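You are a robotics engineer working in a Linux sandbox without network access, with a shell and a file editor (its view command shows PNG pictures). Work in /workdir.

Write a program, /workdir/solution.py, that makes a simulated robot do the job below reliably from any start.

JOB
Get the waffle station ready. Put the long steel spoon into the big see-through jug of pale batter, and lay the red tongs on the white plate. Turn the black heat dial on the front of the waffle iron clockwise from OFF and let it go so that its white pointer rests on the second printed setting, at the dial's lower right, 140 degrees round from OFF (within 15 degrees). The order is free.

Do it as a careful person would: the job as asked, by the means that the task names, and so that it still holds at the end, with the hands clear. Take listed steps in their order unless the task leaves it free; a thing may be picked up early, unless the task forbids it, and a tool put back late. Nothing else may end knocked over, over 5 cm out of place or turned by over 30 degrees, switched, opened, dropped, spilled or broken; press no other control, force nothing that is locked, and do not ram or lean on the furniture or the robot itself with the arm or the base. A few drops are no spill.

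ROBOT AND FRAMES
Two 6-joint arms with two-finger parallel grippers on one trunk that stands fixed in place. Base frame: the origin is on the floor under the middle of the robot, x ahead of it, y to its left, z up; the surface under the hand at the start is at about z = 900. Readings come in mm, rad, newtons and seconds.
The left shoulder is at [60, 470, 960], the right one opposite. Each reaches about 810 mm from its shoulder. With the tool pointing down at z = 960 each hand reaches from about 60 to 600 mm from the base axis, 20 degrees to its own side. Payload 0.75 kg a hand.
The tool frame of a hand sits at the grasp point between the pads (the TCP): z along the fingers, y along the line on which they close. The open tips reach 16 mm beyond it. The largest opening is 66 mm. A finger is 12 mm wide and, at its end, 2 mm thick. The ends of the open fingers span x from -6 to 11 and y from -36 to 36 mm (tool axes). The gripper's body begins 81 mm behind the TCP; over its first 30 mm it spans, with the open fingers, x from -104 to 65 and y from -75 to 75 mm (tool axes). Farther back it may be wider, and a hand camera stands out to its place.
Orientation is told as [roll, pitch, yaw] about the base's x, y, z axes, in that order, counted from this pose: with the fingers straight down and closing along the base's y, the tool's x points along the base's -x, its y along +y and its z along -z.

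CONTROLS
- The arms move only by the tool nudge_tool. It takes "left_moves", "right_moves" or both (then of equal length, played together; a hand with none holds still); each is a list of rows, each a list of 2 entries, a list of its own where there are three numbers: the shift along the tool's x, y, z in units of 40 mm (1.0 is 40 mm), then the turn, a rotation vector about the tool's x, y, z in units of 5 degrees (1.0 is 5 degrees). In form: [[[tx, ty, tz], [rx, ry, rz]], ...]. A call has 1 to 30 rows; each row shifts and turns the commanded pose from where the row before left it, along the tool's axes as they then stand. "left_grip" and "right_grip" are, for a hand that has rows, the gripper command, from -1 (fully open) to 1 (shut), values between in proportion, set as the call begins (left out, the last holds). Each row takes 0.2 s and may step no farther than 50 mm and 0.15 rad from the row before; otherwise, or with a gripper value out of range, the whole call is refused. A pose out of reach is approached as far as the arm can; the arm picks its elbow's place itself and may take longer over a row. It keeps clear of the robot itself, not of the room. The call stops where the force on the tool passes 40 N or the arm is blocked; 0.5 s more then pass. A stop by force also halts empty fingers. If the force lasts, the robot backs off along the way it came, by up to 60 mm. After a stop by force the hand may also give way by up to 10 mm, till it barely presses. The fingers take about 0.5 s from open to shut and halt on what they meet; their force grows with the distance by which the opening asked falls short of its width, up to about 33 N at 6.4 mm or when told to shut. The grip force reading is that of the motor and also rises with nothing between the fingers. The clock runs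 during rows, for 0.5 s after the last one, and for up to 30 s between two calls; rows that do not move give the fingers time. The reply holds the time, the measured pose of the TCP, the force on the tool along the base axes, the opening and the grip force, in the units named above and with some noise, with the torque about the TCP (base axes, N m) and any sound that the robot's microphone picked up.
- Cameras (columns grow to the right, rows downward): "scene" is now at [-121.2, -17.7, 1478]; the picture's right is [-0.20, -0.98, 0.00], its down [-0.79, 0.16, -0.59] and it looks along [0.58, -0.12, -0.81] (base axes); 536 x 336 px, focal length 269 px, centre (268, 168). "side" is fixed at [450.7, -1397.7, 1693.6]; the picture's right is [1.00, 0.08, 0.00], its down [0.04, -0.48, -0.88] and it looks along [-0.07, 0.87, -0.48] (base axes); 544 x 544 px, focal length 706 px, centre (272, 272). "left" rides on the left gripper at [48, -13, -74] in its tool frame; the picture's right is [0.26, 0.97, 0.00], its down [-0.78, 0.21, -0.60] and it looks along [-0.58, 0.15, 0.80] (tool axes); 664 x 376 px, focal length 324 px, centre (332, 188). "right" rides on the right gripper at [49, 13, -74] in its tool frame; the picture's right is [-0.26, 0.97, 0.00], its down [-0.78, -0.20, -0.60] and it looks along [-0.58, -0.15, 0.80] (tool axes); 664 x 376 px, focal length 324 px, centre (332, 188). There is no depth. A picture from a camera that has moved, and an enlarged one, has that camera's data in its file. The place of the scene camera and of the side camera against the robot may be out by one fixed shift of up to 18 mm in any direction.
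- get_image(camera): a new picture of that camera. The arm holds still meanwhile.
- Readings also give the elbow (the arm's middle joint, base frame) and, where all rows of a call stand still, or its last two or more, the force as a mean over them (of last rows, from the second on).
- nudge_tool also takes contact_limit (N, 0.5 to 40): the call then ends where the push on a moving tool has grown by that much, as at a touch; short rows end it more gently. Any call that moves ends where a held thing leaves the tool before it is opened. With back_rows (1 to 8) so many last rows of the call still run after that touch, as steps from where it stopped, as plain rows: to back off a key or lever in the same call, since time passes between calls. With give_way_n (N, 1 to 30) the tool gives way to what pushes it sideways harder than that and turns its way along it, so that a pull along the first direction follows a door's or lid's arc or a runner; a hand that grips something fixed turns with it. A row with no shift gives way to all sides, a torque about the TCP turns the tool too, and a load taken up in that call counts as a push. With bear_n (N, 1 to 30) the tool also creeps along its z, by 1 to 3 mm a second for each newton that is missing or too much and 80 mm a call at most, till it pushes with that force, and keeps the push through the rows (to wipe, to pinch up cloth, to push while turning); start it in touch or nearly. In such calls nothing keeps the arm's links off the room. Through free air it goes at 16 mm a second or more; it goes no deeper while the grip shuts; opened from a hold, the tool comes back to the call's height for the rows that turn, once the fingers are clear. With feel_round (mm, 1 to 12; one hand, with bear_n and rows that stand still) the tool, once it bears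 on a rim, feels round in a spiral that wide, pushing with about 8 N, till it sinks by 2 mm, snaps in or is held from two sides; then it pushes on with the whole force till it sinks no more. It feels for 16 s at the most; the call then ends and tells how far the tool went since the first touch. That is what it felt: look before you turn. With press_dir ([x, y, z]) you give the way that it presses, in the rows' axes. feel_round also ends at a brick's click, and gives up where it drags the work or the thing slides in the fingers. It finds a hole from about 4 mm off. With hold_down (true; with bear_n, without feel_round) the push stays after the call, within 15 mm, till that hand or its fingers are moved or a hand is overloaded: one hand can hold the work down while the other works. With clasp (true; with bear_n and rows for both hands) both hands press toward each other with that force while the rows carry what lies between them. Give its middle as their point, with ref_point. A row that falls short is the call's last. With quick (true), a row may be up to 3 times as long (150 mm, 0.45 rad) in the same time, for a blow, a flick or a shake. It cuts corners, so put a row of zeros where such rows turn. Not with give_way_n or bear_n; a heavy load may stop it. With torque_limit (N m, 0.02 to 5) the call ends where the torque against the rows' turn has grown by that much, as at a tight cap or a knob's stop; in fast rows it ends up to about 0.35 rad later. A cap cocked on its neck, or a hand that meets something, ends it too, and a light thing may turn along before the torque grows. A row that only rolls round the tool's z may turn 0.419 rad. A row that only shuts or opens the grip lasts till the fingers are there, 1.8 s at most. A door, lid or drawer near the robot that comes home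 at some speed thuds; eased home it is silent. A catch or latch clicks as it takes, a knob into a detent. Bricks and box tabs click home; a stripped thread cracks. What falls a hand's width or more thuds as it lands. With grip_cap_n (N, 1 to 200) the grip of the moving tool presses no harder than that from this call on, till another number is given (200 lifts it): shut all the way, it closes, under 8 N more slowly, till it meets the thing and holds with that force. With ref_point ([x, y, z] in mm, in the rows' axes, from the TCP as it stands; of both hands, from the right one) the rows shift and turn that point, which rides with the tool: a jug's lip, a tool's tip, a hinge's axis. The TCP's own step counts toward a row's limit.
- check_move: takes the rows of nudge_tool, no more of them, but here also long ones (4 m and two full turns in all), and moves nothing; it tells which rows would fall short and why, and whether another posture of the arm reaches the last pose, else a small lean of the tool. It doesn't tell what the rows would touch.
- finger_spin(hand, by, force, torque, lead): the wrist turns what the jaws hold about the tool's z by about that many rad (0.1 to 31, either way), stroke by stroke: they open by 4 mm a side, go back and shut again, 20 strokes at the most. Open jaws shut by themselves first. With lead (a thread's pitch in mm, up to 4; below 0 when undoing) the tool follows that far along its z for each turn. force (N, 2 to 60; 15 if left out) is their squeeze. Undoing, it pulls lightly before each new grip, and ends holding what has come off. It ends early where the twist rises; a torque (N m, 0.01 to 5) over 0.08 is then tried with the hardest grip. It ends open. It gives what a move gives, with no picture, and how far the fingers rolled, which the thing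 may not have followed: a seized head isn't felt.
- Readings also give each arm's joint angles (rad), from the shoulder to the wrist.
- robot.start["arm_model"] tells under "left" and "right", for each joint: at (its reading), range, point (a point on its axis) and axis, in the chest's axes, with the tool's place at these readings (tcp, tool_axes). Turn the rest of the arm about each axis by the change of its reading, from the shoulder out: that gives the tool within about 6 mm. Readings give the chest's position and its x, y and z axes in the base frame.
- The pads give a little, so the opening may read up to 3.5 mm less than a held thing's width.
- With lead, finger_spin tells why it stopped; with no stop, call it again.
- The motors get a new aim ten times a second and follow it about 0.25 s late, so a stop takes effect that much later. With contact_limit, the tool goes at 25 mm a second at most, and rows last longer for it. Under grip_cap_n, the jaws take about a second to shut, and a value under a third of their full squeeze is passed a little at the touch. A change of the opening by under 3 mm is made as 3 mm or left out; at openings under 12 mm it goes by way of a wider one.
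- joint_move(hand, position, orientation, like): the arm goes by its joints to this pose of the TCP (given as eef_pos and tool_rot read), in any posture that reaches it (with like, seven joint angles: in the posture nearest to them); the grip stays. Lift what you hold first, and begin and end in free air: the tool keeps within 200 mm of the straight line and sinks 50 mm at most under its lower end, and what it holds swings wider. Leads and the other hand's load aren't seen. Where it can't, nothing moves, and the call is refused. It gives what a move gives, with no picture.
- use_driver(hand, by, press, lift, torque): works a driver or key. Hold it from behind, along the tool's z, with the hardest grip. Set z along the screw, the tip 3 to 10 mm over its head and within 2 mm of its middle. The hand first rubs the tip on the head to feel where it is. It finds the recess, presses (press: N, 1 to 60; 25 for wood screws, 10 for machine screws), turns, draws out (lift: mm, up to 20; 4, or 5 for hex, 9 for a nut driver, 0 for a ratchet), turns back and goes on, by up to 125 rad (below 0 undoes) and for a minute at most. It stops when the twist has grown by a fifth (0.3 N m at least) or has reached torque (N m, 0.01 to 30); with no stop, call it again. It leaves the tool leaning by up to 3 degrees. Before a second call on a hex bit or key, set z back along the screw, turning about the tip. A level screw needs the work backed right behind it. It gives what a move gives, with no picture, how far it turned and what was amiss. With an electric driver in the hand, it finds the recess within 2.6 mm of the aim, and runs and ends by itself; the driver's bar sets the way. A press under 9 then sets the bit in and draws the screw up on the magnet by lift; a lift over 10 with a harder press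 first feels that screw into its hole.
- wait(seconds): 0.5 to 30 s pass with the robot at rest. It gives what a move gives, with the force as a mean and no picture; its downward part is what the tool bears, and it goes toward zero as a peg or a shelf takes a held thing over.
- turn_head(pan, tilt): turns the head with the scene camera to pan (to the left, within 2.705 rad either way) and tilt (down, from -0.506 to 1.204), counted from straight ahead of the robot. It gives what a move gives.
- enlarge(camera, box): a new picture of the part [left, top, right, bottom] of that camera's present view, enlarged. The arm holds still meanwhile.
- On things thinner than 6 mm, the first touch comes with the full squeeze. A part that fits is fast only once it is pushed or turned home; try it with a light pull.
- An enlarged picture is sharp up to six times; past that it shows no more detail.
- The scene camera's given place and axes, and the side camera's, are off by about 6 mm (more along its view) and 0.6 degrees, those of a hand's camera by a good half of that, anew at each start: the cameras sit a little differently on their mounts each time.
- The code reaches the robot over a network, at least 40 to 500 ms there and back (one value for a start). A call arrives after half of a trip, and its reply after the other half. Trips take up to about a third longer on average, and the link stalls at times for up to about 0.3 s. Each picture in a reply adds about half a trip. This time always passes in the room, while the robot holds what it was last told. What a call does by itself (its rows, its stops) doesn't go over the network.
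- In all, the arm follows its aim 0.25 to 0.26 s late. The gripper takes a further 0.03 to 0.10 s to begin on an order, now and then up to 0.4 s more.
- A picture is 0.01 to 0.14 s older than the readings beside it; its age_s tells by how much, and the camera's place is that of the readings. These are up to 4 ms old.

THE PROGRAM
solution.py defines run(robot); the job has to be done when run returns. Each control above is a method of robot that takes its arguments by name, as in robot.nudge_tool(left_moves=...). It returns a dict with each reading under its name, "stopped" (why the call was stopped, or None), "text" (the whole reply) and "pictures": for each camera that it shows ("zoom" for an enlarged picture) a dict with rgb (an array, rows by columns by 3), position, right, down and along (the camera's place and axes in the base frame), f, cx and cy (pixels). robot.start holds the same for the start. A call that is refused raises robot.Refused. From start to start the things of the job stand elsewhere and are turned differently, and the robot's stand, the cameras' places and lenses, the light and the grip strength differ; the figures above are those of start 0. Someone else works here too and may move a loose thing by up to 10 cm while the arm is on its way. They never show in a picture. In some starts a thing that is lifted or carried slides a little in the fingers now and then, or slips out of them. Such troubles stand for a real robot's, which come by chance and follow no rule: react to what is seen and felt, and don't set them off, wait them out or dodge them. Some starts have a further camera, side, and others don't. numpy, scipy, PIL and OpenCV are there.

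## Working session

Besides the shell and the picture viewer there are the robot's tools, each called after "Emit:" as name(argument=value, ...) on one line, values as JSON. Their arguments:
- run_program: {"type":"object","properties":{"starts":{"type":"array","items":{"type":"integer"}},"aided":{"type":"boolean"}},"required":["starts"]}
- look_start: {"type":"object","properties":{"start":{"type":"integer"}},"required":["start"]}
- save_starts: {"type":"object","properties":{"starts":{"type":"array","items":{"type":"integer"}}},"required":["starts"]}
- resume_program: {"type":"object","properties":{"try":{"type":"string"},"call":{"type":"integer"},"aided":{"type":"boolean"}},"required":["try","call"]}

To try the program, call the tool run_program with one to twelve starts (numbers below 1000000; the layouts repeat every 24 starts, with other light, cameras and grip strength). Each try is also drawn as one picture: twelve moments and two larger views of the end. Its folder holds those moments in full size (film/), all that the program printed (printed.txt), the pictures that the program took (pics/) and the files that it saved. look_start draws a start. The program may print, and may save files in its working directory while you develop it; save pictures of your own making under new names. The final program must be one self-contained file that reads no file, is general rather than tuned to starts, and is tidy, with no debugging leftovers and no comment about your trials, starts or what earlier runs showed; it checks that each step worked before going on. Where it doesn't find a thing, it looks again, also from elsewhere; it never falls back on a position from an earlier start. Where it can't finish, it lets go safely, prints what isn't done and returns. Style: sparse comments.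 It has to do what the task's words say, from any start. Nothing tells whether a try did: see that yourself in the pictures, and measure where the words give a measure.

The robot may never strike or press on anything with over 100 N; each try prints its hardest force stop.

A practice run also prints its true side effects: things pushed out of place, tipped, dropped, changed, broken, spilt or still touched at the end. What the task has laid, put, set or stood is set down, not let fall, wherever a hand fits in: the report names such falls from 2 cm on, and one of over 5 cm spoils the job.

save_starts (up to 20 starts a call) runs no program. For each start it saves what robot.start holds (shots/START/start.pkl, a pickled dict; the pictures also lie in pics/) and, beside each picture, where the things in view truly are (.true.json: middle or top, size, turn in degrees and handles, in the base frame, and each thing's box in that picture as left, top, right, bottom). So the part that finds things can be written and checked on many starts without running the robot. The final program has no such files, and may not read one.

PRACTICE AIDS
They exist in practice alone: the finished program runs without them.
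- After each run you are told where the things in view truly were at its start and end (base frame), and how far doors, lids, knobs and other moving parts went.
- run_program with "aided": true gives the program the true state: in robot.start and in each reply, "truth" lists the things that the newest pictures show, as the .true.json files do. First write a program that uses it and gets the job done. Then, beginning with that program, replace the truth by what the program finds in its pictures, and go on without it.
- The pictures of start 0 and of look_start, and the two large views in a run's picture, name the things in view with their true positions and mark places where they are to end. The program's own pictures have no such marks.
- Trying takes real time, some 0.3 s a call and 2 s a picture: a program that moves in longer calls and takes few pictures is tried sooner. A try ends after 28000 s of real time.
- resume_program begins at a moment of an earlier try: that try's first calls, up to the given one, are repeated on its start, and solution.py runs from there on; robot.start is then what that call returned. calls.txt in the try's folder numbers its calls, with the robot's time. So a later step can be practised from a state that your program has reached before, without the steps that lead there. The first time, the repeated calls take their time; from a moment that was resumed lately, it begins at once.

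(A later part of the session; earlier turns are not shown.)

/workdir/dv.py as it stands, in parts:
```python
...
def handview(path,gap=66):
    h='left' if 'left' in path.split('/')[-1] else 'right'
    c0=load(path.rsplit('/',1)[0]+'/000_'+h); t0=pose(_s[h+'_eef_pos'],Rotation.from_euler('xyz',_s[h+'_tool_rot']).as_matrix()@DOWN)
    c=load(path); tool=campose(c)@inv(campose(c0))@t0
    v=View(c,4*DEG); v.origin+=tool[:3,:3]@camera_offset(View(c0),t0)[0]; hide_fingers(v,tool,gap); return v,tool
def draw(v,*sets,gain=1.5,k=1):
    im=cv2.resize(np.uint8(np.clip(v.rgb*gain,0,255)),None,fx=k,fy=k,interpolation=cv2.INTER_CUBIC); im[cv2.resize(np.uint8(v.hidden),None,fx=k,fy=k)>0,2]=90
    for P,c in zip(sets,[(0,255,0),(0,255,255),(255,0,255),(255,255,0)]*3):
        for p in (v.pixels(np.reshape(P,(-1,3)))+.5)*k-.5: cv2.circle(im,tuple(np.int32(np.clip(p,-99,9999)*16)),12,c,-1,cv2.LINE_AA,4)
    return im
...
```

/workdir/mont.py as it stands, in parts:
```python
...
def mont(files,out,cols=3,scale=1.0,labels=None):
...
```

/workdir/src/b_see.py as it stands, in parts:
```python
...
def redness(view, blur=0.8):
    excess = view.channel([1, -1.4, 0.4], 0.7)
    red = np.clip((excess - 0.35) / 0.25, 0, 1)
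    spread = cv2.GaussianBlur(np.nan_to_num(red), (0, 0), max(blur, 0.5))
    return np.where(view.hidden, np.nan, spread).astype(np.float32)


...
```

```bash
cd /workdir && cat src/b_see.py
```

```text
# ---------------------------------------------------------------- seeing

class View:
    """A picture with its camera. Pixels that are hidden or out of the picture sample as NaN."""

    def __init__(self, picture, doubt=0.6 * DEG):
        self.doubt = doubt  # how far the camera's axes may be off
        self.rgb = np.asarray(picture["rgb"], np.float32)
        self.origin = np.array(picture["position"], float)
        self.axes = np.array([picture["right"], picture["down"], picture["along"]], float)
        self.f = picture["f"]
        self.centre = np.array([picture["cx"], picture["cy"]]) - 0.5
        self.hidden = np.zeros(self.rgb.shape[:2], bool)

    def pixels(self, points):
        local = (points - self.origin) @ self.axes.T
        return self.centre + self.f * local[..., :2] / np.maximum(local[..., 2:], 1.0)

    def scale(self, point):
        return self.f / norm(point - self.origin)

    def ray(self, point):
        return unit(point - self.origin)

    def level(self, frame, z, middle):
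        """The pose slid to height z along the line of sight to its middle, which is that far above it."""
        ray = self.ray(frame[:3, 3] + middle * Z)
        return shifted(frame, ray * (z - frame[2, 3]) / ray[2])

    def channel(self, weights, blur=0.8):
        logs = np.log(cv2.GaussianBlur(self.rgb, (0, 0), max(blur, 0.5)) + 6)
        return np.where(self.hidden, np.nan, logs @ np.float32(weights)).astype(np.float32)

    def sample(self, image, points):
        return lookup(image, self.pixels(points))

    def across(self, image, curve, reach):
        """Samples on the left and on the right of a curve, as one walks along it in the picture."""
        pixels = self.pixels(curve)
        ahead = np.gradient(pixels, axis=-2)
        left = ahead[..., ::-1] * [reach, -reach] / (norm(ahead, axis=-1, keepdims=True) + 1e-9)
        return lookup(image, pixels + left), lookup(image, pixels - left)


def lookup(image, pixels):
    flat = np.clip(pixels, -9, 9999).astype(np.float32).reshape(-1, pixels.shape[-2], 2)
    values = cv2.remap(image, flat, None, cv2.INTER_LINEAR, borderValue=np.nan)
    return values.reshape(pixels.shape[:-1])


def votes(contrast, clear):
    return np.nan_to_num(np.tanh(contrast / clear)).mean(-1)


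def camera_offset(view, tool):
    """Where the hand's camera truly sits, in tool axes from its given place, by the open fingers' edges."""
    image = view.channel([0.5, 0.5, 0])
    edges = [(at(tool, np.linspace(a, b, 14)[1:-1] * [1, side, 1]), side)
             for side in (-1, 1) for a, b in zip(FINGER_OUTLINE, FINGER_OUTLINE[1:])]

    def score(offsets, reach):
        total = 0
        for edge, side in edges:
            left, right = view.across(image, edge - (offsets @ tool[:3, :3].T)[:, None], reach)
            total += votes(side * (right - left), 0.6)
        return total / len(edges)

    offset, _ = best_of(lambda p: score(p, 4), grid(*[np.arange(-12, 12.1, 1.2)] * 3))
    offset, _ = climb(lambda p: score(p, 2), offset, [0.6] * 3, 2)
    offset, _ = climb(lambda p: score(p, 0.7), offset, [0.3] * 3)
    return offset, score(offset[None], 3)[0]


def hide_fingers(view, tool, gap):
    back, front, heel, lower = FINGER_OUTLINE - [0, (FULL_GAP - gap) / 2, 0]
    outline = np.array([front + 2.4 * (back - front), front, heel, heel + 2.4 * (lower - heel)])
    corners = np.vstack([outline, np.c_[outline[:, 0], np.full(4, gap / 2), outline[:, 2]]])
    mask = np.zeros(view.hidden.shape, np.uint8)
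    for side in (-1, 1):
        cv2.fillPoly(mask, [cv2.convexHull(view.pixels(at(tool, corners * [1, side, 1])).astype(np.int32))], 1)
    view.hidden = cv2.dilate(mask, np.ones((11, 11), np.uint8)) > 0


def floor_plan(middle, span, cell=2.0):
    steps = np.arange(-span, span + 0.1, cell)
    return middle + grid(steps, steps, [0]).reshape(len(steps), len(steps), 3)


def sweep(plan, evidence, parts, middle, span):
    """Likely poses of a shape on a floor plan; each part is a pair of inner and outer points."""
    allowed = (np.abs(plan - middle)[..., :2] <= span).all(-1)
    cell = plan[1, 0, 0] - plan[0, 0, 0]
    half = int(max(np.abs(outer[:, :2]).max() for _, outer in parts) * 1.1 / cell) + 2
    evidence = cv2.GaussianBlur(np.nan_to_num(evidence), (0, 0), 0.8)
    found = []
    for yaw in np.arange(0, 360, 4) * DEG:
        total = allowed.astype(np.float32)
        for part in parts:
            kernel = np.zeros((2 * half + 1,) * 2, np.float32)
            for points, sign in zip(part, (1, -1)):
                index = np.rint(at(lying(0, 0, yaw), points)[:, :2] / cell).astype(int) + half
                np.add.at(kernel, tuple(index.T), sign / len(points))
            total *= np.maximum(cv2.filter2D(evidence, -1, kernel, borderType=cv2.BORDER_CONSTANT), 0) + 0.05
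        peak = np.unravel_index(np.argmax(total), total.shape)
        found.append((total[peak], *plan[peak][:2], yaw))
    return [lying(*entry[1:], middle[2]) for entry in sorted(found, reverse=True)[:5]]


def spoon_edge(margin, first=-94, last=94):
    """Points round the spoon's outline, that much outside it."""
    along, width, height = SPOON_PROFILE.T
    length = np.r_[0, np.cumsum(np.hypot(np.diff(along), np.diff(width)))]
    stations = np.r_[0.5:9:1.0, 10:length[-1]:4.0]
    side = np.stack([np.interp(stations, length, v) for v in (along, width, height)], -1)
    normal = np.cross(Z, np.gradient(side, axis=0))
    keep = (side[:, 0] >= first) & (side[:, 0] <= last)
    side = (side + margin * normal / norm(normal, axis=1, keepdims=True))[keep]
    return np.vstack([side, side * [1, -1, 1]])


def spoon_contrast(view, near):
    """A function that gives the contrast along the outline of a spoon at each of some poses."""
    image = view.channel([0.25, 0.15, 0.6], 0.5 * view.scale(near))

    def contrast(frames, margin):
        outer, inner = (view.sample(image, at(frames, spoon_edge(m))) for m in (margin, -margin))
        return np.maximum(outer - inner, 0.5 * (inner - outer))

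    return contrast


def fit_spoon(view, frame, depth=8.0):
    """The spoon's pose near a guess, how well it fits and which share of the outline is in view."""
    contrast = spoon_contrast(view, frame[:3, 3])
    ray = depth * view.ray(frame[:3, 3])
    frame = adjust(lambda f: votes(contrast(f, 3), 0.5), frame, [3 * X, 3 * Y, ray], [2.5 * DEG * Z], 2)
    frame = adjust(lambda f: votes(contrast(f, 1.5), 0.6), frame, [X, Y, ray / 2], [0.7 * DEG * Z])
    final = contrast(frame, 2.5)
    seen = np.isfinite(final).mean()
    return frame, votes(final, 0.3) / max(seen, 0.1), seen


def find_spoon(view, middle, span):
    plan = floor_plan(middle + 9 * Z, span + 110)
    tone = view.sample(view.channel([0.25, 0.15, 0.6], 0.8 * view.scale(middle)), plan)
    if np.isfinite(tone).sum() < 2000:
        return None, 0
    filled = np.uint8(np.nan_to_num(tone, nan=np.nanmedian(tone)) * 45)
    darker = cv2.medianBlur(filled, 41) / np.float32(45) - tone
    evidence = np.clip(np.maximum(darker, -0.7 * darker) / 0.4, 0, 1) * (1 - view.sample(redness(view), plan))
    parts = [(spoon_edge(-3, -84, 28), spoon_edge(6, -84, 28)), (spoon_edge(-4, 36), spoon_edge(6, 36))]
    fits = [fit_spoon(view, guess) for guess in sweep(plan, evidence, parts, middle, span)]
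    return max(((frame, fit * min(1, seen / 0.7)) for frame, fit, seen in fits), key=lambda found: found[1])


def redness(view, blur=0.8):
    excess = view.channel([1, -1.4, 0.4], 0.7)
    red = np.clip((excess - 0.35) / 0.25, 0, 1)
    spread = cv2.GaussianBlur(np.nan_to_num(red), (0, 0), max(blur, 0.5))
    return np.where(view.hidden, np.nan, spread).astype(np.float32)


def tongs_arms(along, outward=0.0):
    side = np.stack([along, 19.6 + 0.104 * along + outward, along * 0 + 15], -1)
    return np.vstack([side, side * [1, -1, 1]])


def fit_tongs(view, frame, depth=8.0):
    """The tongs' pose near a guess, how well it fits and which share of the red parts is in view."""
    scale, ray = view.scale(frame[:3, 3]), view.ray(frame[:3, 3])
    soft, sharp = redness(view, 4 * scale), redness(view, 1.2 * scale)
    ends, inward = np.r_[TONGS_SLEEVE, TONGS_BLADE], np.array([1, -1, 1, -1])
    red = tongs_arms(np.r_[np.linspace(*TONGS_SLEEVE, 14), np.linspace(*TONGS_BLADE, 6), ends + 3 * inward])
    bare = tongs_arms(np.r_[(ends - 5 * inward)[1:], (ends - 10 * inward)[1:]])

    def score(frames):
        hits, misses = (view.sample(soft, at(frames, points)) for points in (red, bare))
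        return np.nan_to_num(hits, nan=0.4).sum(-1) - np.nan_to_num(misses, nan=0.1).sum(-1)

    frame = adjust(score, frame, [4 * X, 4 * Y, depth * ray], [2.5 * DEG * Z], 4)
    final = view.sample(sharp, at(frame, red))
    seen = np.isfinite(final).mean()
    return frame, np.mean(final > 0.3) / max(seen, 0.1), seen


def find_tongs(view, middle, span):
    plan = floor_plan(middle + 15 * Z, span + 150)
    sleeve, blade = np.linspace(*TONGS_SLEEVE, 30), np.linspace(*TONGS_BLADE, 12)
    parts = [(tongs_arms(sleeve), tongs_arms(sleeve, 18)),
             (tongs_arms(blade), np.vstack([tongs_arms(blade, 22), tongs_arms(blade, -28)]))]
    evidence = view.sample(redness(view, 2 * view.scale(middle)), plan)
    if np.nansum(evidence) < 50:
        return None, 0
    fits = [fit_tongs(view, guess) for guess in sweep(plan, evidence, parts, middle, span)]
    return max(((frame, fit * min(1, seen / 0.5)) for frame, fit, seen in fits), key=lambda found: found[1])


def find_plate(view, middle, span):
    image = view.channel([-0.3, 0, 1.3])
    angles = np.linspace(0, 2 * np.pi, 60, endpoint=False)

    def contrast(frames, margin):
        inner, outer = (view.sample(image, circle(frames[:, :3, 3], PLATE_RADIUS + m, PLATE_HEIGHT, angles))
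                        for m in (-margin, margin))
        return inner - outer

    frame, _ = best_of(lambda f: votes(contrast(f, 8), 0.4), pose(floor_plan(middle, span, 6).reshape(-1, 3)))
    ray = view.ray(frame[:3, 3])
    frame = adjust(lambda f: votes(contrast(f, 5), 0.6), frame, [4 * X, 4 * Y, 10 * ray], rounds=1)
    frame = adjust(lambda f: votes(contrast(f, 2), 1.0), frame, [2 * X, 2 * Y, 8 * ray], rounds=4)
    final = contrast(frame[None], 4)[0]
    return frame, votes(final, 0.3) / max(np.isfinite(final).mean(), 0.3)


def find_jug(view, middle, span):
    """The jug by its rim, the batter's edges and, unless it is seen from above, its walls and foot."""
    scale = view.scale(middle + BATTER * Z)
    blue, bright, yellow = (view.channel(w, 0.9 * scale) for w in ([0, 0.3, 0.7], [0.5, 0.5, 0], [0.5, 0.5, -1]))
    from_above = view.ray(middle)[2] < -0.93

    def ring(feet, height, angles, inset=0.0):
        return circle(feet, JUG_FOOT + (JUG_MOUTH - JUG_FOOT) * height / JUG_HEIGHT - inset, height, angles)

    def score(frames, reach):
        def step(image, curve, clear):
            inner, outer = view.across(image, curve, reach * scale)
            return votes(inner - outer, clear)

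        feet = frames[:, :3, 3]
        toward = np.arctan2(view.origin[1] - feet[:, 1], view.origin[0] - feet[:, 0])[:, None]
        near, around = toward + np.linspace(-70, 70, 14) * DEG, toward + np.arange(0, 360, 10) * DEG
        rim = ring(feet, JUG_HEIGHT, around)
        inner, outer = view.across(blue, rim, 1.3 * reach * scale)
        total = 2 * votes(view.sample(blue, rim) - 0.5 * (inner + outer) - 0.25 * np.abs(inner - outer), 0.05)
        if from_above:
            return (0.5 * total - step(yellow, rim, 0.1) + step(yellow, ring(feet, BATTER, around, 1.5), 0.1)) / 3
        total += step(bright, ring(feet, BATTER, near + np.pi, 1.5), 0.08)
        total += step(-yellow, ring(feet, BATTER, near, 1.5), 0.05) + step(bright, ring(feet, 4, near, 1), 0.1)
        for side in (-1, 1):
            wall = ring(feet, np.linspace(0.45, 0.95, 10) * JUG_HEIGHT, toward + side * 87 * DEG)
            total += 0.5 * side * step(blue, wall, 0.08)
        return total / 6

    places = floor_plan(middle, span, 3).reshape(-1, 3)
    if from_above:
        places = np.vstack([places + rise * Z for rise in (-24, -8, 8, 24)])
    frame, _ = best_of(lambda f: score(f, 3), pose(places))
    frame = adjust(lambda f: score(f, 2.2), frame, [1.5 * X, 1.5 * Y, 8 * view.ray(frame[:3, 3])], rounds=4)
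    return frame, score(frame[None], 2.2)[0]


def lettering(text, width, height, cell):
    canvas = np.zeros((120, 90 * len(text)), np.uint8)
    cv2.putText(canvas, text, (10, 100), cv2.FONT_HERSHEY_SIMPLEX, 3, 255, 12)
    left, top, w, h = cv2.boundingRect(canvas)
    size = (round(width / cell), round(height / cell))
    return cv2.resize(canvas[top:top + h, left:left + w], size, interpolation=cv2.INTER_AREA) / np.float32(255)


def panel_patch(view, image, dial, right, up, size, cell):
    """The picture laid flat on the iron's front, round a point given from the dial's axis."""
    rows, cols = ((np.arange(n) - (n - 1) / 2) * cell for n in size)
    local = grid([0], up - rows, -right - cols)[:, [0, 2, 1]].reshape(*size, 3)
    patch = view.sample(image, at(dial, local))
    known = np.isfinite(patch)
    patch = np.where(known, patch, np.median(patch[known]) if known.any() else 0).astype(np.float32)
    stroke = np.ones((int(4 / cell) | 1,) * 2, np.uint8)
    return np.minimum(cv2.morphologyEx(patch, cv2.MORPH_TOPHAT, stroke), 1.2) * known


def match(patch, template, blur):
    """How far right and up of the patch's middle the template fits best, in cells, and how well."""
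    patch, template = (cv2.GaussianBlur(np.float32(a), (0, 0), blur) for a in (patch, template))
    patch[::2, ::2] += 0.05  # keeps blank areas from matching
    result = cv2.matchTemplate(patch, template, cv2.TM_CCOEFF_NORMED)
    _, quality, _, (col, row) = cv2.minMaxLoc(result)
    return col - (result.shape[1] - 1) / 2, (result.shape[0] - 1) / 2 - row, quality


def rough_dials(view, image, middle, span):
    """Where the dial with its settings fits best, and where that with the words beside it does."""
    layout = np.zeros((81, 181), np.float32)
    for text, right, up, width, height in PANEL_WORDS[:6]:
        word = lettering(text, width, height, 1.0)
        row, col = round(40.5 - up - len(word) / 2), round(40.5 + right - word.shape[1] / 2)
        layout[row:row + len(word), col:col + word.shape[1]] = word
    layout[11:20, 106:174], layout[30:34, 106:174] = 0.35, 0.3  # the maker's name and the line under it
    ray = view.ray(middle)
    cv2.circle(layout, np.rint(40 + SKIRT_FRONT * ray[1:] / ray[0]).astype(int).tolist(), SKIRT_RADIUS, 1.0)
    guesses = [pose(middle + depth * X) for depth in np.arange(-span, span, 0.04 * norm(middle - view.origin))]
    for template in (layout[:, :81], layout):
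        width, found = template.shape[1], []
        for guess in guesses:
            patch = panel_patch(view, image, guess, (width - 81) / 2, 0, (161, width + 2 * span), 1.0)
            right, up, quality = match(patch - cv2.blur(patch, (61, 1)), template, 1.8)
            found.append((quality, guess @ pose([0, -right, up])))
        yield max(found, key=lambda entry: entry[0])[1]


def fit_dial(view, image, start):
    dial, cell = start, 0.25
    for slack in (7, 3, 1.5):
        model, pixels = [], []
        for text, right, up, width, height in PANEL_WORDS:
            word = np.pad(lettering(text, width, height, cell), 8)
            size = tuple(n + 2 * int(slack / cell) for n in word.shape)
            dx, dy, quality = match(panel_patch(view, image, dial, right, up, size, cell), word, 2.5)
            spot = np.array([0, -right - dx * cell, up + dy * cell])
            corners = at(dial, spot + 0.35 * grid([0], [-width, width], [-height, height]))
            if quality > 0.62 and np.isfinite(view.sample(image, corners)).all():
                model.append([0, -right, up])
                pixels.append(view.pixels(at(dial, spot)))
        if len(model) < 3:
            return None, 0
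        noise = 0.3 * view.scale(dial[:3, 3])

        def misfit(v):
            seen = view.pixels(at(start @ pose(v[:3], turn(v[3:])), model))
            return np.r_[(seen - pixels).ravel() / noise, v[3:] / view.doubt]

        fit = least_squares(misfit, np.zeros(6), loss="soft_l1", x_scale=[1, 1, 1, DEG, DEG, DEG])
        dial = start @ pose(fit.x[:3], turn(fit.x[3:]))
    return dial, np.sum(norm(fit.fun[:-3].reshape(-1, 2), axis=1) < 3) / len(PANEL_WORDS)


def find_dial(view, middle, span):
    """The dial's pose (x into the panel, z to OFF) from the words that are printed round it."""
    image = view.channel([0.4, 0.6, 0], 0.25 * view.scale(middle))
    return max((fit_dial(view, image, start) for start in rough_dials(view, image, middle, span)),
               key=lambda found: found[1])


def read_dial(view, dial):
    """The pointer's angle clockwise from OFF, or None."""
    image = view.channel([0.3, 0.4, 0.3], 0.4 * view.scale(dial[:3, 3]))
    radii = np.linspace(1, 15, 10)

    def line(params, along, aside):
        spot = (along + 1j * aside) * np.exp(1j * params[:, :1]) + params[:, 1:2] + 1j * params[:, 2:3]
        return view.sample(image, at(dial, np.stack([spot.real * 0 - FIN_FRONT, -spot.imag, spot.real], -1)))

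    def score(params):
        middle = line(params, radii, 0)
        ridge = middle - np.maximum(line(params, radii, 2.6), line(params, radii, -2.6))
        return votes(ridge, 1.5) + 0.3 * votes(middle - line(params, -4 - 0.7 * radii, 0), 1.5)

    offsets = np.arange(-3, 3.1, 0.75)
    params, _ = best_of(score, grid(np.arange(-30, 240, 3) * DEG, offsets, offsets))
    params, quality = climb(score, params, [1.5 * DEG, 0.3, 0.3])
    DBG('pointer', params[0] / DEG, params[1:], quality)
    return params[0] if quality > 0.35 else None


# For each thing: its finder, the least quality that counts, its height at rest and its middle above that.
FINDERS = {
    "dial": (find_dial, 0.35, COUNTER + DIAL_HEIGHT, 0),
    "plate": (find_plate, 0.7, COUNTER, PLATE_HEIGHT),
    "jug": (find_jug, 0.4, COUNTER, 100),
    "tongs": (find_tongs, 0.78, COUNTER, 15),
    "spoon": (find_spoon, 0.72, COUNTER, 9)}
```

```bash
cd /workdir && cat src/c_arm.py
```

```text
# ---------------------------------------------------------------- moving

HAND_POINTS = np.vstack([box_points(*box) for box in HAND_BOXES])
FINGER_POINTS = box_points(*FINGER_BOX)
NOTHING = np.zeros((0, 3))


def about(axis, angles):
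    return turn(np.multiply.outer(angles, axis))


class Arm:
    """One arm. Its readings are off from what the head camera sees by about `offset`."""

    def __init__(self, robot, name):
        self.robot, self.name = robot, name
        side = 1 if name == "left" else -1
        self.shoulder = SHOULDER * [1, side, 1]
        self.rest = pose([240, 560 * side, 1170], DOWN)
        self.offset, self.slack, self.held = np.zeros(3), 0, NOTHING
        self.note(robot.start)
        self.camera_shift, self.camera_trust = np.zeros(3), 0.5
        self.calibrate(robot.start["pictures"][name])

    def note(self, reply):
        axes = Rotation.from_euler("xyz", reply[self.name + "_tool_rot"]).as_matrix() @ DOWN
        self.tool = pose(reply[self.name + "_eef_pos"], axes)
        self.joints = self.solve(self.tool)
        self.gap = reply[self.name + "_finger_gap"]

    def calibrate(self, picture):
        shift, trust = camera_offset(View(picture), self.tool)
        DBG('camera', self.name, shift, trust)
        if trust > self.camera_trust:
            self.camera_shift, self.camera_trust = shift, trust

    def view(self):
        reply = self.robot.get_image(camera=self.name)
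        view = View(reply["pictures"][self.name], 4 * DEG)
        view.origin += self.tool[:3, :3] @ self.camera_shift
        hide_fingers(view, self.tool, self.gap)
        return view

    def solve(self, tool):
        wrist = at(tool, -WRIST * Z) - self.shoulder
        cosine = (norm(wrist, axis=-1) ** 2 - UPPER_ARM ** 2 - FOREARM ** 2) / (2 * UPPER_ARM * FOREARM)
        swing, elbow = np.arctan2(wrist[..., 1], wrist[..., 0]), np.arccos(np.clip(cosine, -1, 1))
        lean = (np.arctan2(norm(wrist[..., :2], axis=-1), wrist[..., 2])
                - np.arctan2(FOREARM * np.sin(elbow), UPPER_ARM + FOREARM * np.cos(elbow)))
        hand = about(Y, -lean - elbow) @ about(Z, -swing) @ tool[..., :3, :3]
        return np.stack([swing, lean, elbow, np.arctan2(hand[..., 1, 2], hand[..., 0, 2]),
                         np.arccos(np.clip(hand[..., 2, 2], -1, 1)),
                         np.arctan2(hand[..., 2, 1], -hand[..., 2, 0])], -1)

    def forearm(self, joints):
        swing, lean, elbow = joints.T[:3]
        upper = pose(self.shoulder, about(Z, swing) @ about(Y, lean))
        return upper @ pose(UPPER_ARM * Z, about(Y, elbow)) @ pose(FOREARM * Z)

    def forward(self, joints):
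        roll, bend, spin = joints.T[3:]
        return self.forearm(joints) @ pose(axes=about(Z, roll) @ about(Y, bend) @ about(Z, spin)) @ pose(WRIST * Z)

    def clearance(self, joints, solids, points=HAND_POINTS):
        hand = distance(at(self.forward(joints), points) - self.offset, solids)
        forearm = distance(at(self.forearm(joints), -np.outer(np.arange(0, 301, 60), Z)) - self.offset, solids)
        return np.minimum(hand.min(-1), forearm.min(-1) - FOREARM_RADIUS)

    def ease(self, tools, solids):
        """For poses as the head camera has them: 1 where reach and room are ample, 0 or less where they fail."""
        joints = self.solve(shifted(tools, self.offset))
        reach = (np.minimum(joints - JOINT_LOW, JOINT_HIGH - joints) / JOINT_COMFORT).min(-1)
        return np.minimum(np.minimum(reach, (self.clearance(joints, solids) - 5) / 30), 1)

    def send(self, rows, **options):
        reply = self.robot.nudge_tool(**{self.name + "_moves": rows}, **options)
        self.note(reply)
        if len(self.held) and self.gap < EMPTY_GAP:
            self.held = NOTHING
            raise Trouble("it slipped out of the fingers")
        return reply["stopped"]

    def move(self, path, stride=30):
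        """Go through joint positions. Friction lets a rising shoulder trail its command by up to `play`."""
        play = 0.005 * DEG * norm((at(self.tool, -WRIST * Z) - self.shoulder)[:2])
        aims = np.vstack([self.joints, path])
        for aim, lean in zip(aims, np.r_[0, np.diff(aims[:, 1])]):
            self.slack = np.clip(self.slack - 3 * lean, 0, play)
            aim[1] -= self.slack
        rows = []
        for start, end in zip(aims, aims[1:]):
            for count in itertools.count(1):
                tools = self.forward(np.linspace(start, end, count + 1))
                steps = inv(tools[:-1]) @ tools[1:]
                if norm(steps[:, :3, 3], axis=1).max() < stride and norm(turn_of(steps), axis=1).max() < 0.13:
                    break
            rows += np.stack([steps[:, :3, 3] / 40, turn_of(steps) / (5 * DEG)], 1).tolist()
        for first in range(0, len(rows), 30):
            stopped = self.send(rows[first:first + 30])
            if stopped:
                raise Trouble(f"the {self.name} arm was stopped: {stopped}")
        self.slack = np.clip(self.joints[1] - aims[-1, 1], 0, play)

    def line(self, goal):
        count = int(apart(goal, self.tool) // 40) + 1
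        share = np.arange(1, count + 1)[:, None] / count
        step = inv(self.tool) @ goal
        path = self.solve(self.tool @ pose(share * step[:3, 3], turn(share * turn_of(step))))
        if np.any(path < JOINT_LOW - 0.08) or np.any(path > JOINT_HIGH + 0.08):
            raise Trouble(f"the {self.name} arm does not reach there")
        return path

    def reach(self, goal, within, stride=20):
        """A straight move, repeated till the readings agree within so much along x, y and z."""
        for _ in range(4):
            self.move(self.line(goal), stride)
            DBG('   reach err', self.tool[:3, 3] - goal[:3, 3], turn_of(inv(goal) @ self.tool) / DEG)
            if norm((goal - self.tool)[:3, 3] / within) < 1:
                break

    def touch(self, expected, way, beyond):
        """Creep on till the tool rests on something; tells how far short of the expected pose it ends."""
        short = (expected - self.tool)[:3, 3] @ way
        for count in range(12):
            self.send([STILL] * 4, bear_n=5, press_dir=(way @ self.tool[:3, :3]).tolist())
            before, short = short, (expected - self.tool)[:3, 3] @ way
            if short < -beyond or count and before - short < 1:
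                break
        self.slack = 0
        DBG('   touch', (self.tool - expected)[:3, 3])
        return short

    def travel(self, goal, solids):
        """A long move, drawn up and in as far as the things on the way demand."""
        ends = np.array([self.tool, goal])
        wrists = at(ends, -WRIST * Z) - self.shoulder
        points = np.vstack([HAND_POINTS, FINGER_POINTS, self.held])
        routes = []
        for height, radius in itertools.product((0, 290, 350, 410, 470), (600, 480, 400, 320)):
            up = np.maximum(wrists[:, 2:], height)
            out = np.minimum(norm(wrists[:, :2], axis=1, keepdims=True), radius)
            out = np.minimum(out, np.sqrt(np.maximum(595 ** 2 - up ** 2, 100 ** 2)))
            via = shifted(ends, np.c_[unit(wrists[:, :2]) * out, up] - wrists)
            for middle in ([], via[:1], via[1:], via):
                path = self.solve(np.array([self.tool, *middle, goal]))
                path[1:-1] = np.clip(path[1:-1], JOINT_LOW, JOINT_HIGH)
                dense = np.vstack([np.linspace(a, b, int(np.abs(a - b).max() / 0.1) + 6)
                                   for a, b in zip(path, path[1:])])
                tips = self.forward(dense)[:, :3, 3]
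                room = self.clearance(dense, solids, points)
                gone = np.r_[0, np.cumsum(norm(np.diff(tips, axis=0), axis=1))]
                wanted = np.minimum(50, np.minimum(room[0] + 0.2 * gone, room[-1] + 0.2 * (gone[-1] - gone)))
                overhang = max(0, COUNTER_EDGE + 60 - tips[:, 0].min()) if len(self.held) else 0
                cost = 30 * (wanted - room).max() + 5 * overhang + gone[-1] + 10 * len(middle)
                routes.append((cost + 20 * np.abs(np.diff(path, axis=0)).sum(), room.min(), path[1:]))
        _, room, path = min(routes, key=lambda route: route[0])
        DBG('  travel', self.name, room, self.forward(path)[:, :3, 3].round().tolist())
        self.move(path, 30 if len(self.held) else 40)

    def open_to(self, gap):
        self.held = NOTHING
        self.send([STILL] * 2, **{self.name + "_grip": 1 - 2 * min(gap, FULL_GAP) / FULL_GAP})

    def shut(self, force):
        self.send([STILL] * 6, grip_cap_n=force, **{self.name + "_grip": 1})
        if self.gap < EMPTY_GAP:
            raise Trouble("the fingers shut on nothing")
```

```bash
cd /workdir && cat src/d_job.py; cat dv.py log.sh sum.sh mont.py data.py
```

```text
# ---------------------------------------------------------------- the job

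TILES = [(x, y) for y in (0, 340, -340) for x in (340, 570)]
ZOOMS = {"dial": 190, "plate": 200, "jug": 200, "tongs": 240, "spoon": 190}
FITS = {"tongs": fit_tongs, "spoon": fit_spoon}
HOVER = {"tongs": 48, "spoon": 36}
TONGS_RAISED = 14


def grip_on(along, tilt, flipped, height):
    """The tool's pose on a lying thing, in its frame: the fingers close across it and point ahead by tilt."""
    return pose([along, 0, height], turn(-tilt * DEG * Y) @ turn(flipped * np.pi * Z) @ DOWN) @ pose(-TIP)


# Ways to hold each thing: the pose, what speaks against it, and whether the thing can go to its goal so.
GRIPS = {
    "tongs": [(grip_on(along, tilt, flipped, 4), abs(tilt) / 150 + abs(along + 20) / 150, True)
              for along in (-20, -50) for tilt in (0, -15, 15, -30, 30) for flipped in (0, 1)],
    "spoon": [(grip_on(-36, tilt, flipped, 2), (33 - tilt) / 80 + 0.25 * (1 - flipped), True)
              for tilt in (33, 25) for flipped in (0, 1)]
             + [(grip_on(-10, tilt, flipped, 1), abs(tilt) / 150, False)
                for tilt in (0, -25, 25) for flipped in (0, 1)]}


def lookout(tool):
    """The pose from which the hand's camera overlooks a place of work."""
    return shifted(tool @ pose([60, 0, -50]), 60 * Z)


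def upright_spoon(tip, lean):
    """The spoon with its bowl's tip at a point and its handle leaning toward x."""
    return pose(tip, turn((90 + lean) * DEG * Y) @ turn(np.pi * X)) @ pose(-SPOON_PROFILE[-1])


SPOON_IN_JUG = upright_spoon([-16, 0, JUG_FLOOR], 18)
SPOON_LIFT = inv(SPOON_IN_JUG) @ upright_spoon([0, 0, JUG_HEIGHT + 35], 0)


def dial_grip(dial, yaw, pitch, angle):
    """The tool's pose with the fingertips on the dial's fin when that stands at the angle."""
    ahead = turn(yaw * DEG * Z) @ turn(pitch * DEG * Y) @ X
    across = unit(np.cross(about(X, angle) @ Z, ahead))
    axes = np.stack(np.broadcast_arrays(np.cross(across, ahead), across, ahead), -1)
    return dial @ pose(-FIN_HOLD * X, axes) @ pose(5 * Z - TIP)


class Station:
    def __init__(self, robot):
        self.robot = robot
        self.arms = [Arm(robot, "left"), Arm(robot, "right")]
        self.cameras = {name: View(picture) for name, picture in robot.start["pictures"].items()}
        self.where, self.seen, self.tiles = {}, {}, {}
        self.pointer, self.spoon_in = None, False

    # ---- looking

    def turn_head(self, pan):
        self.robot.turn_head(pan=pan, tilt=0.8)
        self.cameras["scene"] = View(self.robot.get_image(camera="scene")["pictures"]["scene"])
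        self.tiles = {}

    def zoom(self, point, radius, camera="scene"):
        view = self.cameras[camera]
        middle, half = view.pixels(point), radius * view.f / ((point - view.origin) @ view.axes[2])
        size = np.array(view.hidden.shape[::-1])
        if half < 0 or np.any(middle < 0) or np.any(middle > size):
            return None
        box = np.clip([middle - [half, 0.63 * half], middle + [half, 0.63 * half]], 0, size)
        return View(self.robot.enlarge(camera=camera, box=box.astype(int).ravel().tolist())["pictures"]["zoom"])

    def spot(self, name, place, camera="scene", span=50):
        """Look closely for a thing at a place."""
        finder, least, height, middle = FINDERS[name]
        place = np.r_[place[:2], height]
        if name == "tongs" and "plate" in self.where and norm(place - self.where["plate"][:3, 3]) < PLATE_RADIUS:
            place[2] += TONGS_RAISED
        view = self.zoom(place + middle * Z - (100 * Y if name == "dial" else 0), ZOOMS[name], camera)
        frame, quality = finder(view, place, span) if view else (None, 0)
        DBG(' spot', name, place, quality, frame)
        if quality < least:
            return False
        self.where[name], self.seen[name] = view.level(frame, place[2], middle), view
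        if name == "dial":
            self.pointer = read_dial(view, frame)
            self.where[name] = pose(self.where[name][:3, 3])
        return True

    def search(self, name, camera="scene"):
        """Look over the counter part by part, then closely at the likeliest places."""
        finder, least, height, middle = FINDERS[name]
        likely = []
        for x, y in TILES:
            if (camera, x, y) not in self.tiles:
                self.tiles[camera, x, y] = self.zoom(np.array([x, y, COUNTER + 30]), 290, camera)
            view = self.tiles[camera, x, y]
            frame, quality = finder(view, np.array([x, y, height]), 190) if view else (None, 0)
            if quality > 0.5 * least:
                likely.append((quality, view.level(frame, height, middle)[:3, 3]))
            if quality > least + 0.15:
                break
        likely.sort(key=lambda entry: -entry[0])
        return any(self.spot(name, place, camera) for _, place in likely[:2])

    def locate(self, name):
        if name in self.where and self.spot(name, self.where[name][:3, 3]) or self.search(name):
            return
        found = False
        for pan in (0.45, -0.45):
            if not found:
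                self.turn_head(pan)
                found = self.search(name)
        self.turn_head(0.0)
        if not found and "side" in self.cameras:
            self.search(name, "side")

    def survey(self):
        self.seen, self.tiles, self.pointer = {}, {}, None
        for name in FINDERS:
            if name == "spoon" and self.spoon_in:
                continue
            self.locate(name)

    def sight(self, arm, name, span=60):
        """Find a thing with the hand's camera, in the frame of that arm's readings."""
        finder, least, _, _ = FINDERS[name]
        view = arm.view()
        frame, quality = finder(view, self.where[name][:3, 3] + arm.offset, span)
        DBG(' sight', name, quality, frame, None if frame is None else (frame - self.where[name])[:3, 3])
        if quality < 0.75 * least:
            raise Trouble(f"the {name} is not where it was seen")
        arm.offset = (frame - self.where[name])[:3, 3]
        return frame

    # ---- planning

    def solids(self, *left_out):
        found = [] if "counter" in left_out else [(np.eye(4), (0, -2000, 0), (2000, 2000, COUNTER), 0)]
        for name, frame in self.where.items():
            if name not in left_out:
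                found += [(frame, *solid) for solid in SOLIDS[name]]
        return found

    def ease(self, arm, name, frames, grip, into_jug=False):
        tools = frames @ grip
        solids = self.solids(name, "jug" if into_jug else name)
        above = frames @ SPOON_LIFT @ grip if into_jug else lookout(tools)
        return np.minimum(arm.ease(tools, solids), arm.ease(above, solids))

    def room_for(self, name, frames, *left_out):
        points = at(frames, box_points(*SOLIDS[name][0][:2]))
        free = np.minimum(distance(points, self.solids(name, "counter", *left_out)), points[..., 0] - COUNTER_EDGE + 20)
        return np.minimum(free.min(-1) / 40, 1)

    def plan(self, name, goals):
        """Arm, grip and the pose to bring the thing to: a goal, or else a free place from which one is easier."""
        into_jug = name == "spoon"
        room = np.ones(len(goals)) if into_jug else self.room_for(name, goals, "plate")
        ways = [(arm, *grip) for arm in self.arms for grip in GRIPS[name]]
        picks, puts = [], []
        for arm, grip, cost, final in ways:
            picks.append(self.ease(arm, name, self.where[name], grip) - cost)
            joints = arm.solve(goals @ grip)
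            effort = np.abs(joints - arm.solve(self.where[name] @ grip)).sum(-1) + 4 * np.abs(joints[:, 3])
            puts.append(np.minimum(self.ease(arm, name, goals, grip, into_jug), room) - cost - 0.02 * effort - 9 * (not final))
        picks, puts = np.array(picks)[:, None], np.array(puts)

        def best(first, second, frames):
            both = np.minimum(first, second)
            way, index = np.unravel_index(np.argmax(both + 0.2 * (first + second)), both.shape)
            DBG(' plan', name, ways[way][0].name, way % len(GRIPS[name]), both[way, index], picks[way, 0], frames[index])
            return both[way, index], (*ways[way][:2], frames[index])

        value, direct = best(picks, puts, goals)
        if value < 0.4:
            places = np.array([lying(*p) for p in grid([300, 350, 400], np.arange(-200, 501, 50), np.arange(0, 360, 45) * DEG)])
            stops = np.array([self.ease(arm, name, places, grip) - cost for arm, grip, cost, _ in ways])
            onward = np.minimum(np.minimum(stops, puts.max(1, keepdims=True)).max(0), self.room_for(name, places))
            onward -= norm(places[:, :3, 3] - self.where[name][:3, 3], axis=1) / 3000
            other, detour = best(picks, np.minimum(stops, onward), places)
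            if other > max(value + 0.15, -0.2):
                return (*detour, False)
        if value < -0.2:
            raise Trouble(f"no hand gets at the {name}")
        return (*direct, True)

    # ---- handling

    def go(self, arm, tool, *left_out):
        arm.travel(shifted(tool, arm.offset), self.solids(*left_out))

    def pick_up(self, arm, name, grip):
        self.go(arm, lookout(self.where[name] @ grip))
        frame = self.sight(arm, name)
        if norm(turn_of(inv(frame) @ self.where[name])) > 15 * DEG:
            raise Trouble(f"the {name} has been turned")
        arm.reach(shifted(frame @ grip, HOVER[name] * Z), (8, 8, 10))
        frame, quality, seen = FITS[name](arm.view(), frame, 0)
        DBG(' near', frame, quality, seen)
        if quality < 0.5 or seen < 0.08:
            raise Trouble(f"the {name} is no longer under the hand")
        tool = frame @ grip
        if name == "spoon":
            arm.open_to(32)
        arm.reach(shifted(tool, (HOVER[name] - 20) * Z), (4, 4, 9))
        if arm.touch(tool, -Z, 20) > 14:
            raise Trouble("something is in the fingers' way")
        arm.shut(200)
        arm.held = at(inv(grip), box_points(*SOLIDS[name][0][:2]))
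        arm.reach(shifted(tool, 70 * Z), 25, 12)

    def set_down(self, arm, name, grip, goal, on_plate):
        self.go(arm, lookout(goal @ grip), name)
        if on_plate:
            goal = shifted(goal, (self.sight(arm, "plate", 130) - self.where["plate"])[:3, 3] - arm.offset)
        tool = shifted(goal @ grip, arm.offset)
        arm.reach(shifted(tool, 25 * Z), (6, 6, 10))
        arm.touch(tool, -Z, 30)
        self.where[name] = goal
        for gap in np.linspace(arm.gap, FULL_GAP if name == "tongs" else 32, 4)[1:]:
            arm.open_to(gap)
        arm.reach(shifted(arm.tool, 70 * Z), 15, 12)

    def move_tongs(self):
        plate = self.where["plate"]
        goals = plate @ pose(TONGS_RAISED * Z, about(Z, np.arange(0, 360, 15) * DEG))
        arm, grip, goal, final = self.plan("tongs", goals)
        self.pick_up(arm, "tongs", grip)
        self.set_down(arm, "tongs", grip, goal, final)

    def move_spoon(self):
        jug = self.where["jug"]
        arm, grip, goal, final = self.plan("spoon", jug @ pose(axes=about(Z, np.arange(-90, 91, 10) * DEG)) @ SPOON_IN_JUG)
        if not final:
            self.pick_up(arm, "spoon", grip)
            self.set_down(arm, "spoon", grip, goal, False)
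            return
        over = goal @ SPOON_LIFT @ grip
        joints = arm.solve(over if over[2, 0] > 0 else over @ pose(axes=turn(np.pi * Z)))
        self.go(arm, shifted(arm.forward(np.clip(joints, JOINT_LOW + 0.1, JOINT_HIGH - 0.1)), -40 * Z))
        self.sight(arm, "jug")
        offset = arm.offset
        self.pick_up(arm, "spoon", grip)
        arm.offset = offset
        self.go(arm, over, "spoon")
        arm.reach(shifted(over, offset), 4)
        v = self.zoom(jug[:3, 3] + 230 * Z, 190)
        SAVE('held', v, shifted(arm.tool, -offset) @ inv(grip), jug, grip)
        tool = shifted(goal @ grip, offset)
        arm.reach(shifted(tool, 20 * Z), (6, 6, 10), 12)
        arm.touch(tool, -Z, 10)
        v = self.zoom(jug[:3, 3] + 100 * Z, 200)
        SAVE('down', v, shifted(arm.tool, -offset) @ inv(grip), jug, grip)
        arm.open_to(24)
        arm.reach(shifted(arm.tool @ pose(-50 * Z), 50 * Z), 15, 10)
        self.where["spoon"] = goal
        self.spoon_in = True

    def plan_stroke(self, pointer):
        """The best way to turn the dial toward its goal in one stroke, and how good it is."""
        solids, strokes = self.solids(), []
        for arm, pitch, yaw, flip, share in itertools.product(
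                self.arms, (24, 29, 34, 40), range(-30, 31, 5), (0, np.pi), (1, 0.5)):
            angles = np.linspace(pointer, pointer + share * (DIAL_GOAL - pointer), 8) + flip
            tools = dial_grip(self.where["dial"], yaw, pitch, angles)
            if np.abs(np.diff(arm.solve(shifted(tools, arm.offset)), axis=0)).max() < 1:
                value = arm.ease(tools, solids).min() - pitch / 60 - abs(yaw) / 70 - 0.6 * (1 - share)
                strokes.append((value, arm, yaw, pitch, angles))
        return max(strokes, key=lambda stroke: stroke[0])

    def turn_dial(self):
        value, arm, yaw, pitch, angles = self.plan_stroke(self.pointer)
        DBG(' stroke', value, arm.name, yaw, pitch, angles[[0, -1]] / DEG)
        self.go(arm, self.facing(dial_grip(self.where["dial"], yaw, pitch, angles[0])))
        dial = self.sight(arm, "dial", 50)
        arm.reach(dial_grip(dial, yaw, pitch, angles[0]) @ pose([6, 0, -32]), 6)
        dial = self.sight(arm, "dial", 15)
        tools = dial_grip(dial, yaw, pitch, angles)
        arm.open_to(22)
        arm.reach(tools[0] @ pose(-18 * Z), (6, 3, 4))
        arm.reach(tools[0], 2.2, 8)
        arm.shut(12)
        arm.move(arm.solve(tools[1:]))
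        DBG('   turn err', arm.tool[:3, 3] - tools[-1][:3, 3], turn_of(inv(tools[-1]) @ arm.tool) / DEG)
        arm.open_to(arm.gap + 8)
        arm.reach(arm.tool @ pose(-60 * Z), 25, 12)

    def facing(self, tool):
        return tool @ pose(-75 * Z, turn(14 * DEG * Y))

    def rest(self):
        for arm in self.arms:
            if apart(arm.tool, arm.rest) > 40:
                arm.travel(arm.rest, self.solids())
            if arm.gap < FULL_GAP - 3:
                arm.open_to(FULL_GAP)

    def undone(self):
        steps = {}
        if not ("tongs" in self.seen and "plate" in self.seen and apart(self.where["tongs"], self.where["plate"]) < 50):
            steps["tongs"] = self.move_tongs
        if self.pointer is None or abs(self.pointer - DIAL_GOAL) > 7 * DEG:
            steps["dial"] = self.turn_dial
        if not self.spoon_in:
            steps["spoon"] = self.move_spoon
        return steps


def run(robot):
    station = Station(WRAP(robot))
    station.rest()
    station.turn_head(0.0)
    tries = {}
    while True:
        station.survey()
        steps = [(k, v) for k, v in station.undone().items() if tries.get(k, 0) < 3]
        if not steps:
            break
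        tries[steps[0][0]] = tries.get(steps[0][0], 0) + 1
        try:
            steps[0][1]()
        except Trouble as trouble:
            print("TROUBLE", trouble)
        station.rest()
    SAVE('end', station.seen.get("jug"), station.where["jug"])
    END()
import solution as S, pickle, glob, sys
from solution import *
from data import load
from mont import mont
_s=pickle.load(open('shots/0/start.pkl','rb'))
def campose(c): return pose(c['position'],np.array([c['right'],c['down'],c['along']]).T)
def handview(path,gap=66):
    h='left' if 'left' in path.split('/')[-1] else 'right'
    c0=load(path.rsplit('/',1)[0]+'/000_'+h); t0=pose(_s[h+'_eef_pos'],Rotation.from_euler('xyz',_s[h+'_tool_rot']).as_matrix()@DOWN)
    c=load(path); tool=campose(c)@inv(campose(c0))@t0
    v=View(c,4*DEG); v.origin+=tool[:3,:3]@camera_offset(View(c0),t0)[0]; hide_fingers(v,tool,gap); return v,tool
def draw(v,*sets,gain=1.5,k=1):
    im=cv2.resize(np.uint8(np.clip(v.rgb*gain,0,255)),None,fx=k,fy=k,interpolation=cv2.INTER_CUBIC); im[cv2.resize(np.uint8(v.hidden),None,fx=k,fy=k)>0,2]=90
    for P,c in zip(sets,[(0,255,0),(0,255,255),(255,0,255),(255,255,0)]*3):
        for p in (v.pixels(np.reshape(P,(-1,3)))+.5)*k-.5: cv2.circle(im,tuple(np.int32(np.clip(p,-99,9999)*16)),12,c,-1,cv2.LINE_AA,4)
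    return im
def jugpts(F):
    a=np.linspace(0,6.28,30); return np.vstack([circle(F[None,:3,3],JUG_FOOT+(JUG_MOUTH-JUG_FOOT)*h/JUG_HEIGHT-i,h,a)[0] for h,i in ((JUG_HEIGHT,0),(BATTER,1.5))])
def dialpts(F): return at(F,np.vstack([np.array([0,-ri,up])+np.array([[0,1,1],[0,1,-1],[0,-1,-1],[0,-1,1]])*[0,w/2,h/2] for t,ri,up,w,h in PANEL_WORDS]))
def tongspts(F): return at(F,tongs_arms(np.r_[np.linspace(*TONGS_SLEEVE,10),np.linspace(*TONGS_BLADE,4)]))
cd /workdir; d=${1:-$(ls -d runs/* | tail -1)}; echo $d; grep -v '^[. ]*$' $d/printed.txt | grep -v -e ' spot' -e '^camera' | sed -e 's/  */ /g' -e 's/\[ /[/g' -e 's/ \]/]/g' | cut -c1-${2:-150}
cd /workdir; p=${2:-$(ls runs | tail -1 | cut -c1-3)}
for d in runs/${p}_*; do echo "== $d"; grep -v '^[. ]*$' $d/printed.txt | grep -E "${1:-TROUBLE|touch|turn err|sight|stopped|heard|Error|near|stroke|plan}" | sed -e 's/  */ /g' -e 's/\[ /[/g' -e 's/ \]/]/g' -e 's/\(sight [a-z]* [0-9.]*\) \[[^]]*\]\[[^]]*\]/\1/' -e 's/near \[[^]]*\]\[[^]]*\]/near/' -e 's/\(plan.*\) \[.*/\1/' | cut -c1-170 | tr '\n' ';'; echo; done
import sys,numpy as np
from PIL import Image,ImageDraw
def mont(files,out,cols=3,scale=1.0,labels=None):
    ims=[(Image.open(f).convert('RGB') if isinstance(f,str) else Image.fromarray(f)) for f in files]
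    w=max(i.width for i in ims);h=max(i.height for i in ims)
    w=int(w*scale);h=int(h*scale)
    rows=(len(ims)+cols-1)//cols
    M=Image.new('RGB',(w*cols,h*rows))
    for k,i in enumerate(ims):
        i=i.resize((int(i.width*scale),int(i.height*scale)),Image.LANCZOS)
        ImageDraw.Draw(i).text((3,3),str(labels[k]) if labels else (files[k][-28:] if isinstance(files[k],str) else str(k)),fill=(0,255,255))
        M.paste(i,((k%cols)*w,(k//cols)*h))
    M.save(out)
if __name__=='__main__':
    mont(sys.argv[4:],sys.argv[1],int(sys.argv[2]),float(sys.argv[3]))
import glob,pickle,json,cv2,numpy as np
def surveys():
    for f in sorted(glob.glob('runs/009_*/D.pkl')+glob.glob('runs/010_*/D.pkl')):
        yield int(f.split('start')[1].split('/')[0]),pickle.load(open(f,'rb'))
def load(p):
    c={k:(np.array(v) if isinstance(v,list) else v) for k,v in json.load(open(p+'.json')).items()}; c['rgb']=cv2.imread(p+'.png')[...,::-1].copy(); return c
```

```bash
cd /workdir && ls runs | tail -20; for d in runs/017_start1 runs/017_start14 runs/017_start17 runs/017_start0; do echo $d; ls $d/pics | grep -v json | grep -v zoom | tr '\n' ' '; echo; done; bash sum.sh 'sight|TROUBLE|near' 017
```

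```text
010_start40
010_start41
010_start42
010_start43
010_start44
010_start45
010_start46
010_start47
011_start5
012_start13
013_start13
014_start13
015_start1
016_start13
017_start0
017_start1
017_start14
017_start17
017_start2
017_start5
runs/017_start1
000_left.png 000_right.png 000_scene.png 000_side.png 004_scene.png 019_right.png 029_right.png 039_right.png 049_left.png 051_left.png 
runs/017_start14
000_left.png 000_right.png 000_scene.png 000_side.png 004_scene.png 018_right.png 028_right.png 038_right.png 048_left.png 050_left.png 072_left.png 074_left.png 110_left.png 112_left.png 115_left.png 
runs/017_start17
000_left.png 000_right.png 000_scene.png 000_side.png 004_scene.png 021_right.png 031_right.png 041_right.png 051_left.png 053_left.png 069_left.png 071_left.png 096_right.png 099_right.png 123_left.png 125_left.png 127_left.png 
runs/017_start0
000_left.png 000_right.png 000_scene.png 000_side.png 004_scene.png 018_right.png 020_right.png 032_right.png 052_right.png 054_right.png 074_right.png 100_left.png 103_left.png 129_left.png 133_left.png 135_left.png 
== runs/017_start0
 sight tongs 0.94 [-2.9 -6.7 -3.3]; near 0.94 0.75; sight plate 0.47 [-0. 1. -5.];TROUBLE the plate is not where it was seen; sight tongs 0.60 [22.1 -7.6 5.6]; near 0.59 0.71; sight plate 0.82 [5. 0. 2.7]; sight dial 0.45 [-0. -8.9 1.6]; sight dial 0.45 [-1.1 -7.6 0.9]; sight jug 0.50 [0.8 2. 10.8]; sight spoon 0.88 [1. -7.4 5.9]; near 0.87 0.62;
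== runs/017_start1
 sight tongs 0.50 [3.6 -24.6 2.8];TROUBLE the tongs is not where it was seen; sight tongs 0.47 [10.7 -18.1 -3.7];TROUBLE the tongs is not where it was seen; sight tongs 0.50 [3.2 -26.8 5.6];TROUBLE the tongs is not where it was seen; sight dial 0.73 [4.3 -2.2 -8.5]; sight dial 0.82 [11. 6.2 -6.6];TROUBLE the left arm was stopped: stopped in row 11 (left hand): the force on the tool passed its limit at 48 N (the readings are from after the stop); the commanded pose;
== runs/017_start14
 sight tongs 0.58 [-44.7 27.2 14.6];TROUBLE the tongs is not where it was seen; sight tongs 0.55 [-41.7 26.1 11.6];TROUBLE the tongs is not where it was seen; sight tongs 0.54 [-46.7 29.1 17.4];TROUBLE the tongs is not where it was seen; sight dial 0.55 [-23.7 2.5 2.9]; sight dial 0.45 [-25.3 0.3 3.6]; sight spoon 0.92 [-18. 10. 3.6]; near 0.87 0.77; sight jug 0.63 [-20.7 8.5 5.7]; sight spoon 0.83 [-19.3 8.5 0.7]; near 0.86 0.64;
== runs/017_start17
 sight tongs 0.58 [-26.8 -4.1 13.4];TROUBLE the tongs is not where it was seen; sight tongs 0.38 [-8.9 -1.1 4.1];TROUBLE the tongs is not where it was seen; sight tongs 0.42 [-28.6 -2.9 18.3];TROUBLE the tongs is not where it was seen; sight dial 0.64 [24.1 4.7 -6.6]; sight dial 0.45 [26.8 2.8 -4.8];TROUBLE the left arm does not reach there; sight dial 0.55 [25.8 3.9 -5.5]; sight dial 0.55 [27.4 3.9 -4.4]; sight dial 0.55 [16.1 -12.4 -13.1]; sight dial 0.45 [20. -18.2 -9.]; sight jug 0.53 [13.2 -11.5 3.6]; sight spoon 0.85 [10.6 -5.5 0.6]; near 0.92 0.59;
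== runs/017_start2
 sight tongs 0.98 [-4.3 3.8 4.3]; near 0.94 0.69; sight tongs 0.89 [1.3 17.6 -8.6]; near 1.00 0.56; sight plate 0.98 [-7.8 4.3 1.7]; sight dial 0.64 [0.6 17.4 -7.4]; sight dial 0.45 [3.1 22.4 -5.]; sight jug 0.77 [4. 20.3 7.]; sight spoon 0.89 [-6.2 13.6 -3.]; near 0.89 0.60;
== runs/017_start5
 sight tongs 0.96 [31.4 -10.1 12.7]; near 0.97 0.75; sight plate 0.81 [24.4 -30.9 5.2]; sight dial 0.55 [18.2 -8.7 -1.4]; sight dial 0.45 [19.1 -8.3 -0.3]; sight jug 0.72 [12.1 -10.9 4.8]; sight spoon 0.94 [19.7 -12.1 -16.2]; near 1.00 0.59;TROUBLE something is in the fingers' way; sight jug 0.73 [12.6 -9.9 3.8]; sight spoon 0.90 [19.4 -12.2 -18.1]; near 0.99 0.61;TROUBLE something is in the fingers' way; sight jug 0.74 [12.8 -9.9 3.9]; sight spoon 0.91 [20.5 -12. -20.]; near 0.99 0.60;TROUBLE something is in the fingers' way;
```

View /workdir/start0/pics/000_scene.png

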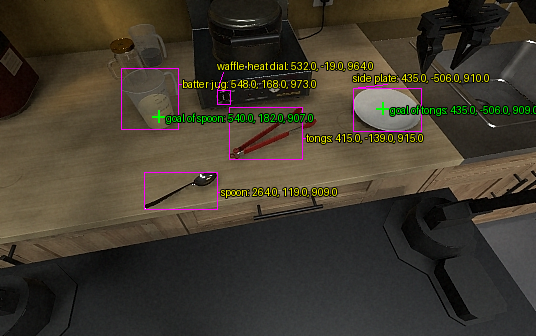

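```bash
cd /workdir && cat > t15.py <<'E'
from dv import *
S.QUIET=True
ims=[]
for p in ['017_start1/pics/019_right','017_start14/pics/018_right','017_start17/pics/021_right','017_start0/pics/018_right']:
    v,t=handview('runs/'+p)
    ims.append(draw(v,gain=1.3))
    r=np.nan_to_num(redness(v)); ims.append(np.uint8(np.dstack([r*255]*3)))
mont(ims,'v/a.png',2,0.9)
E
python3 t15.py
```

```text
(no output)
```

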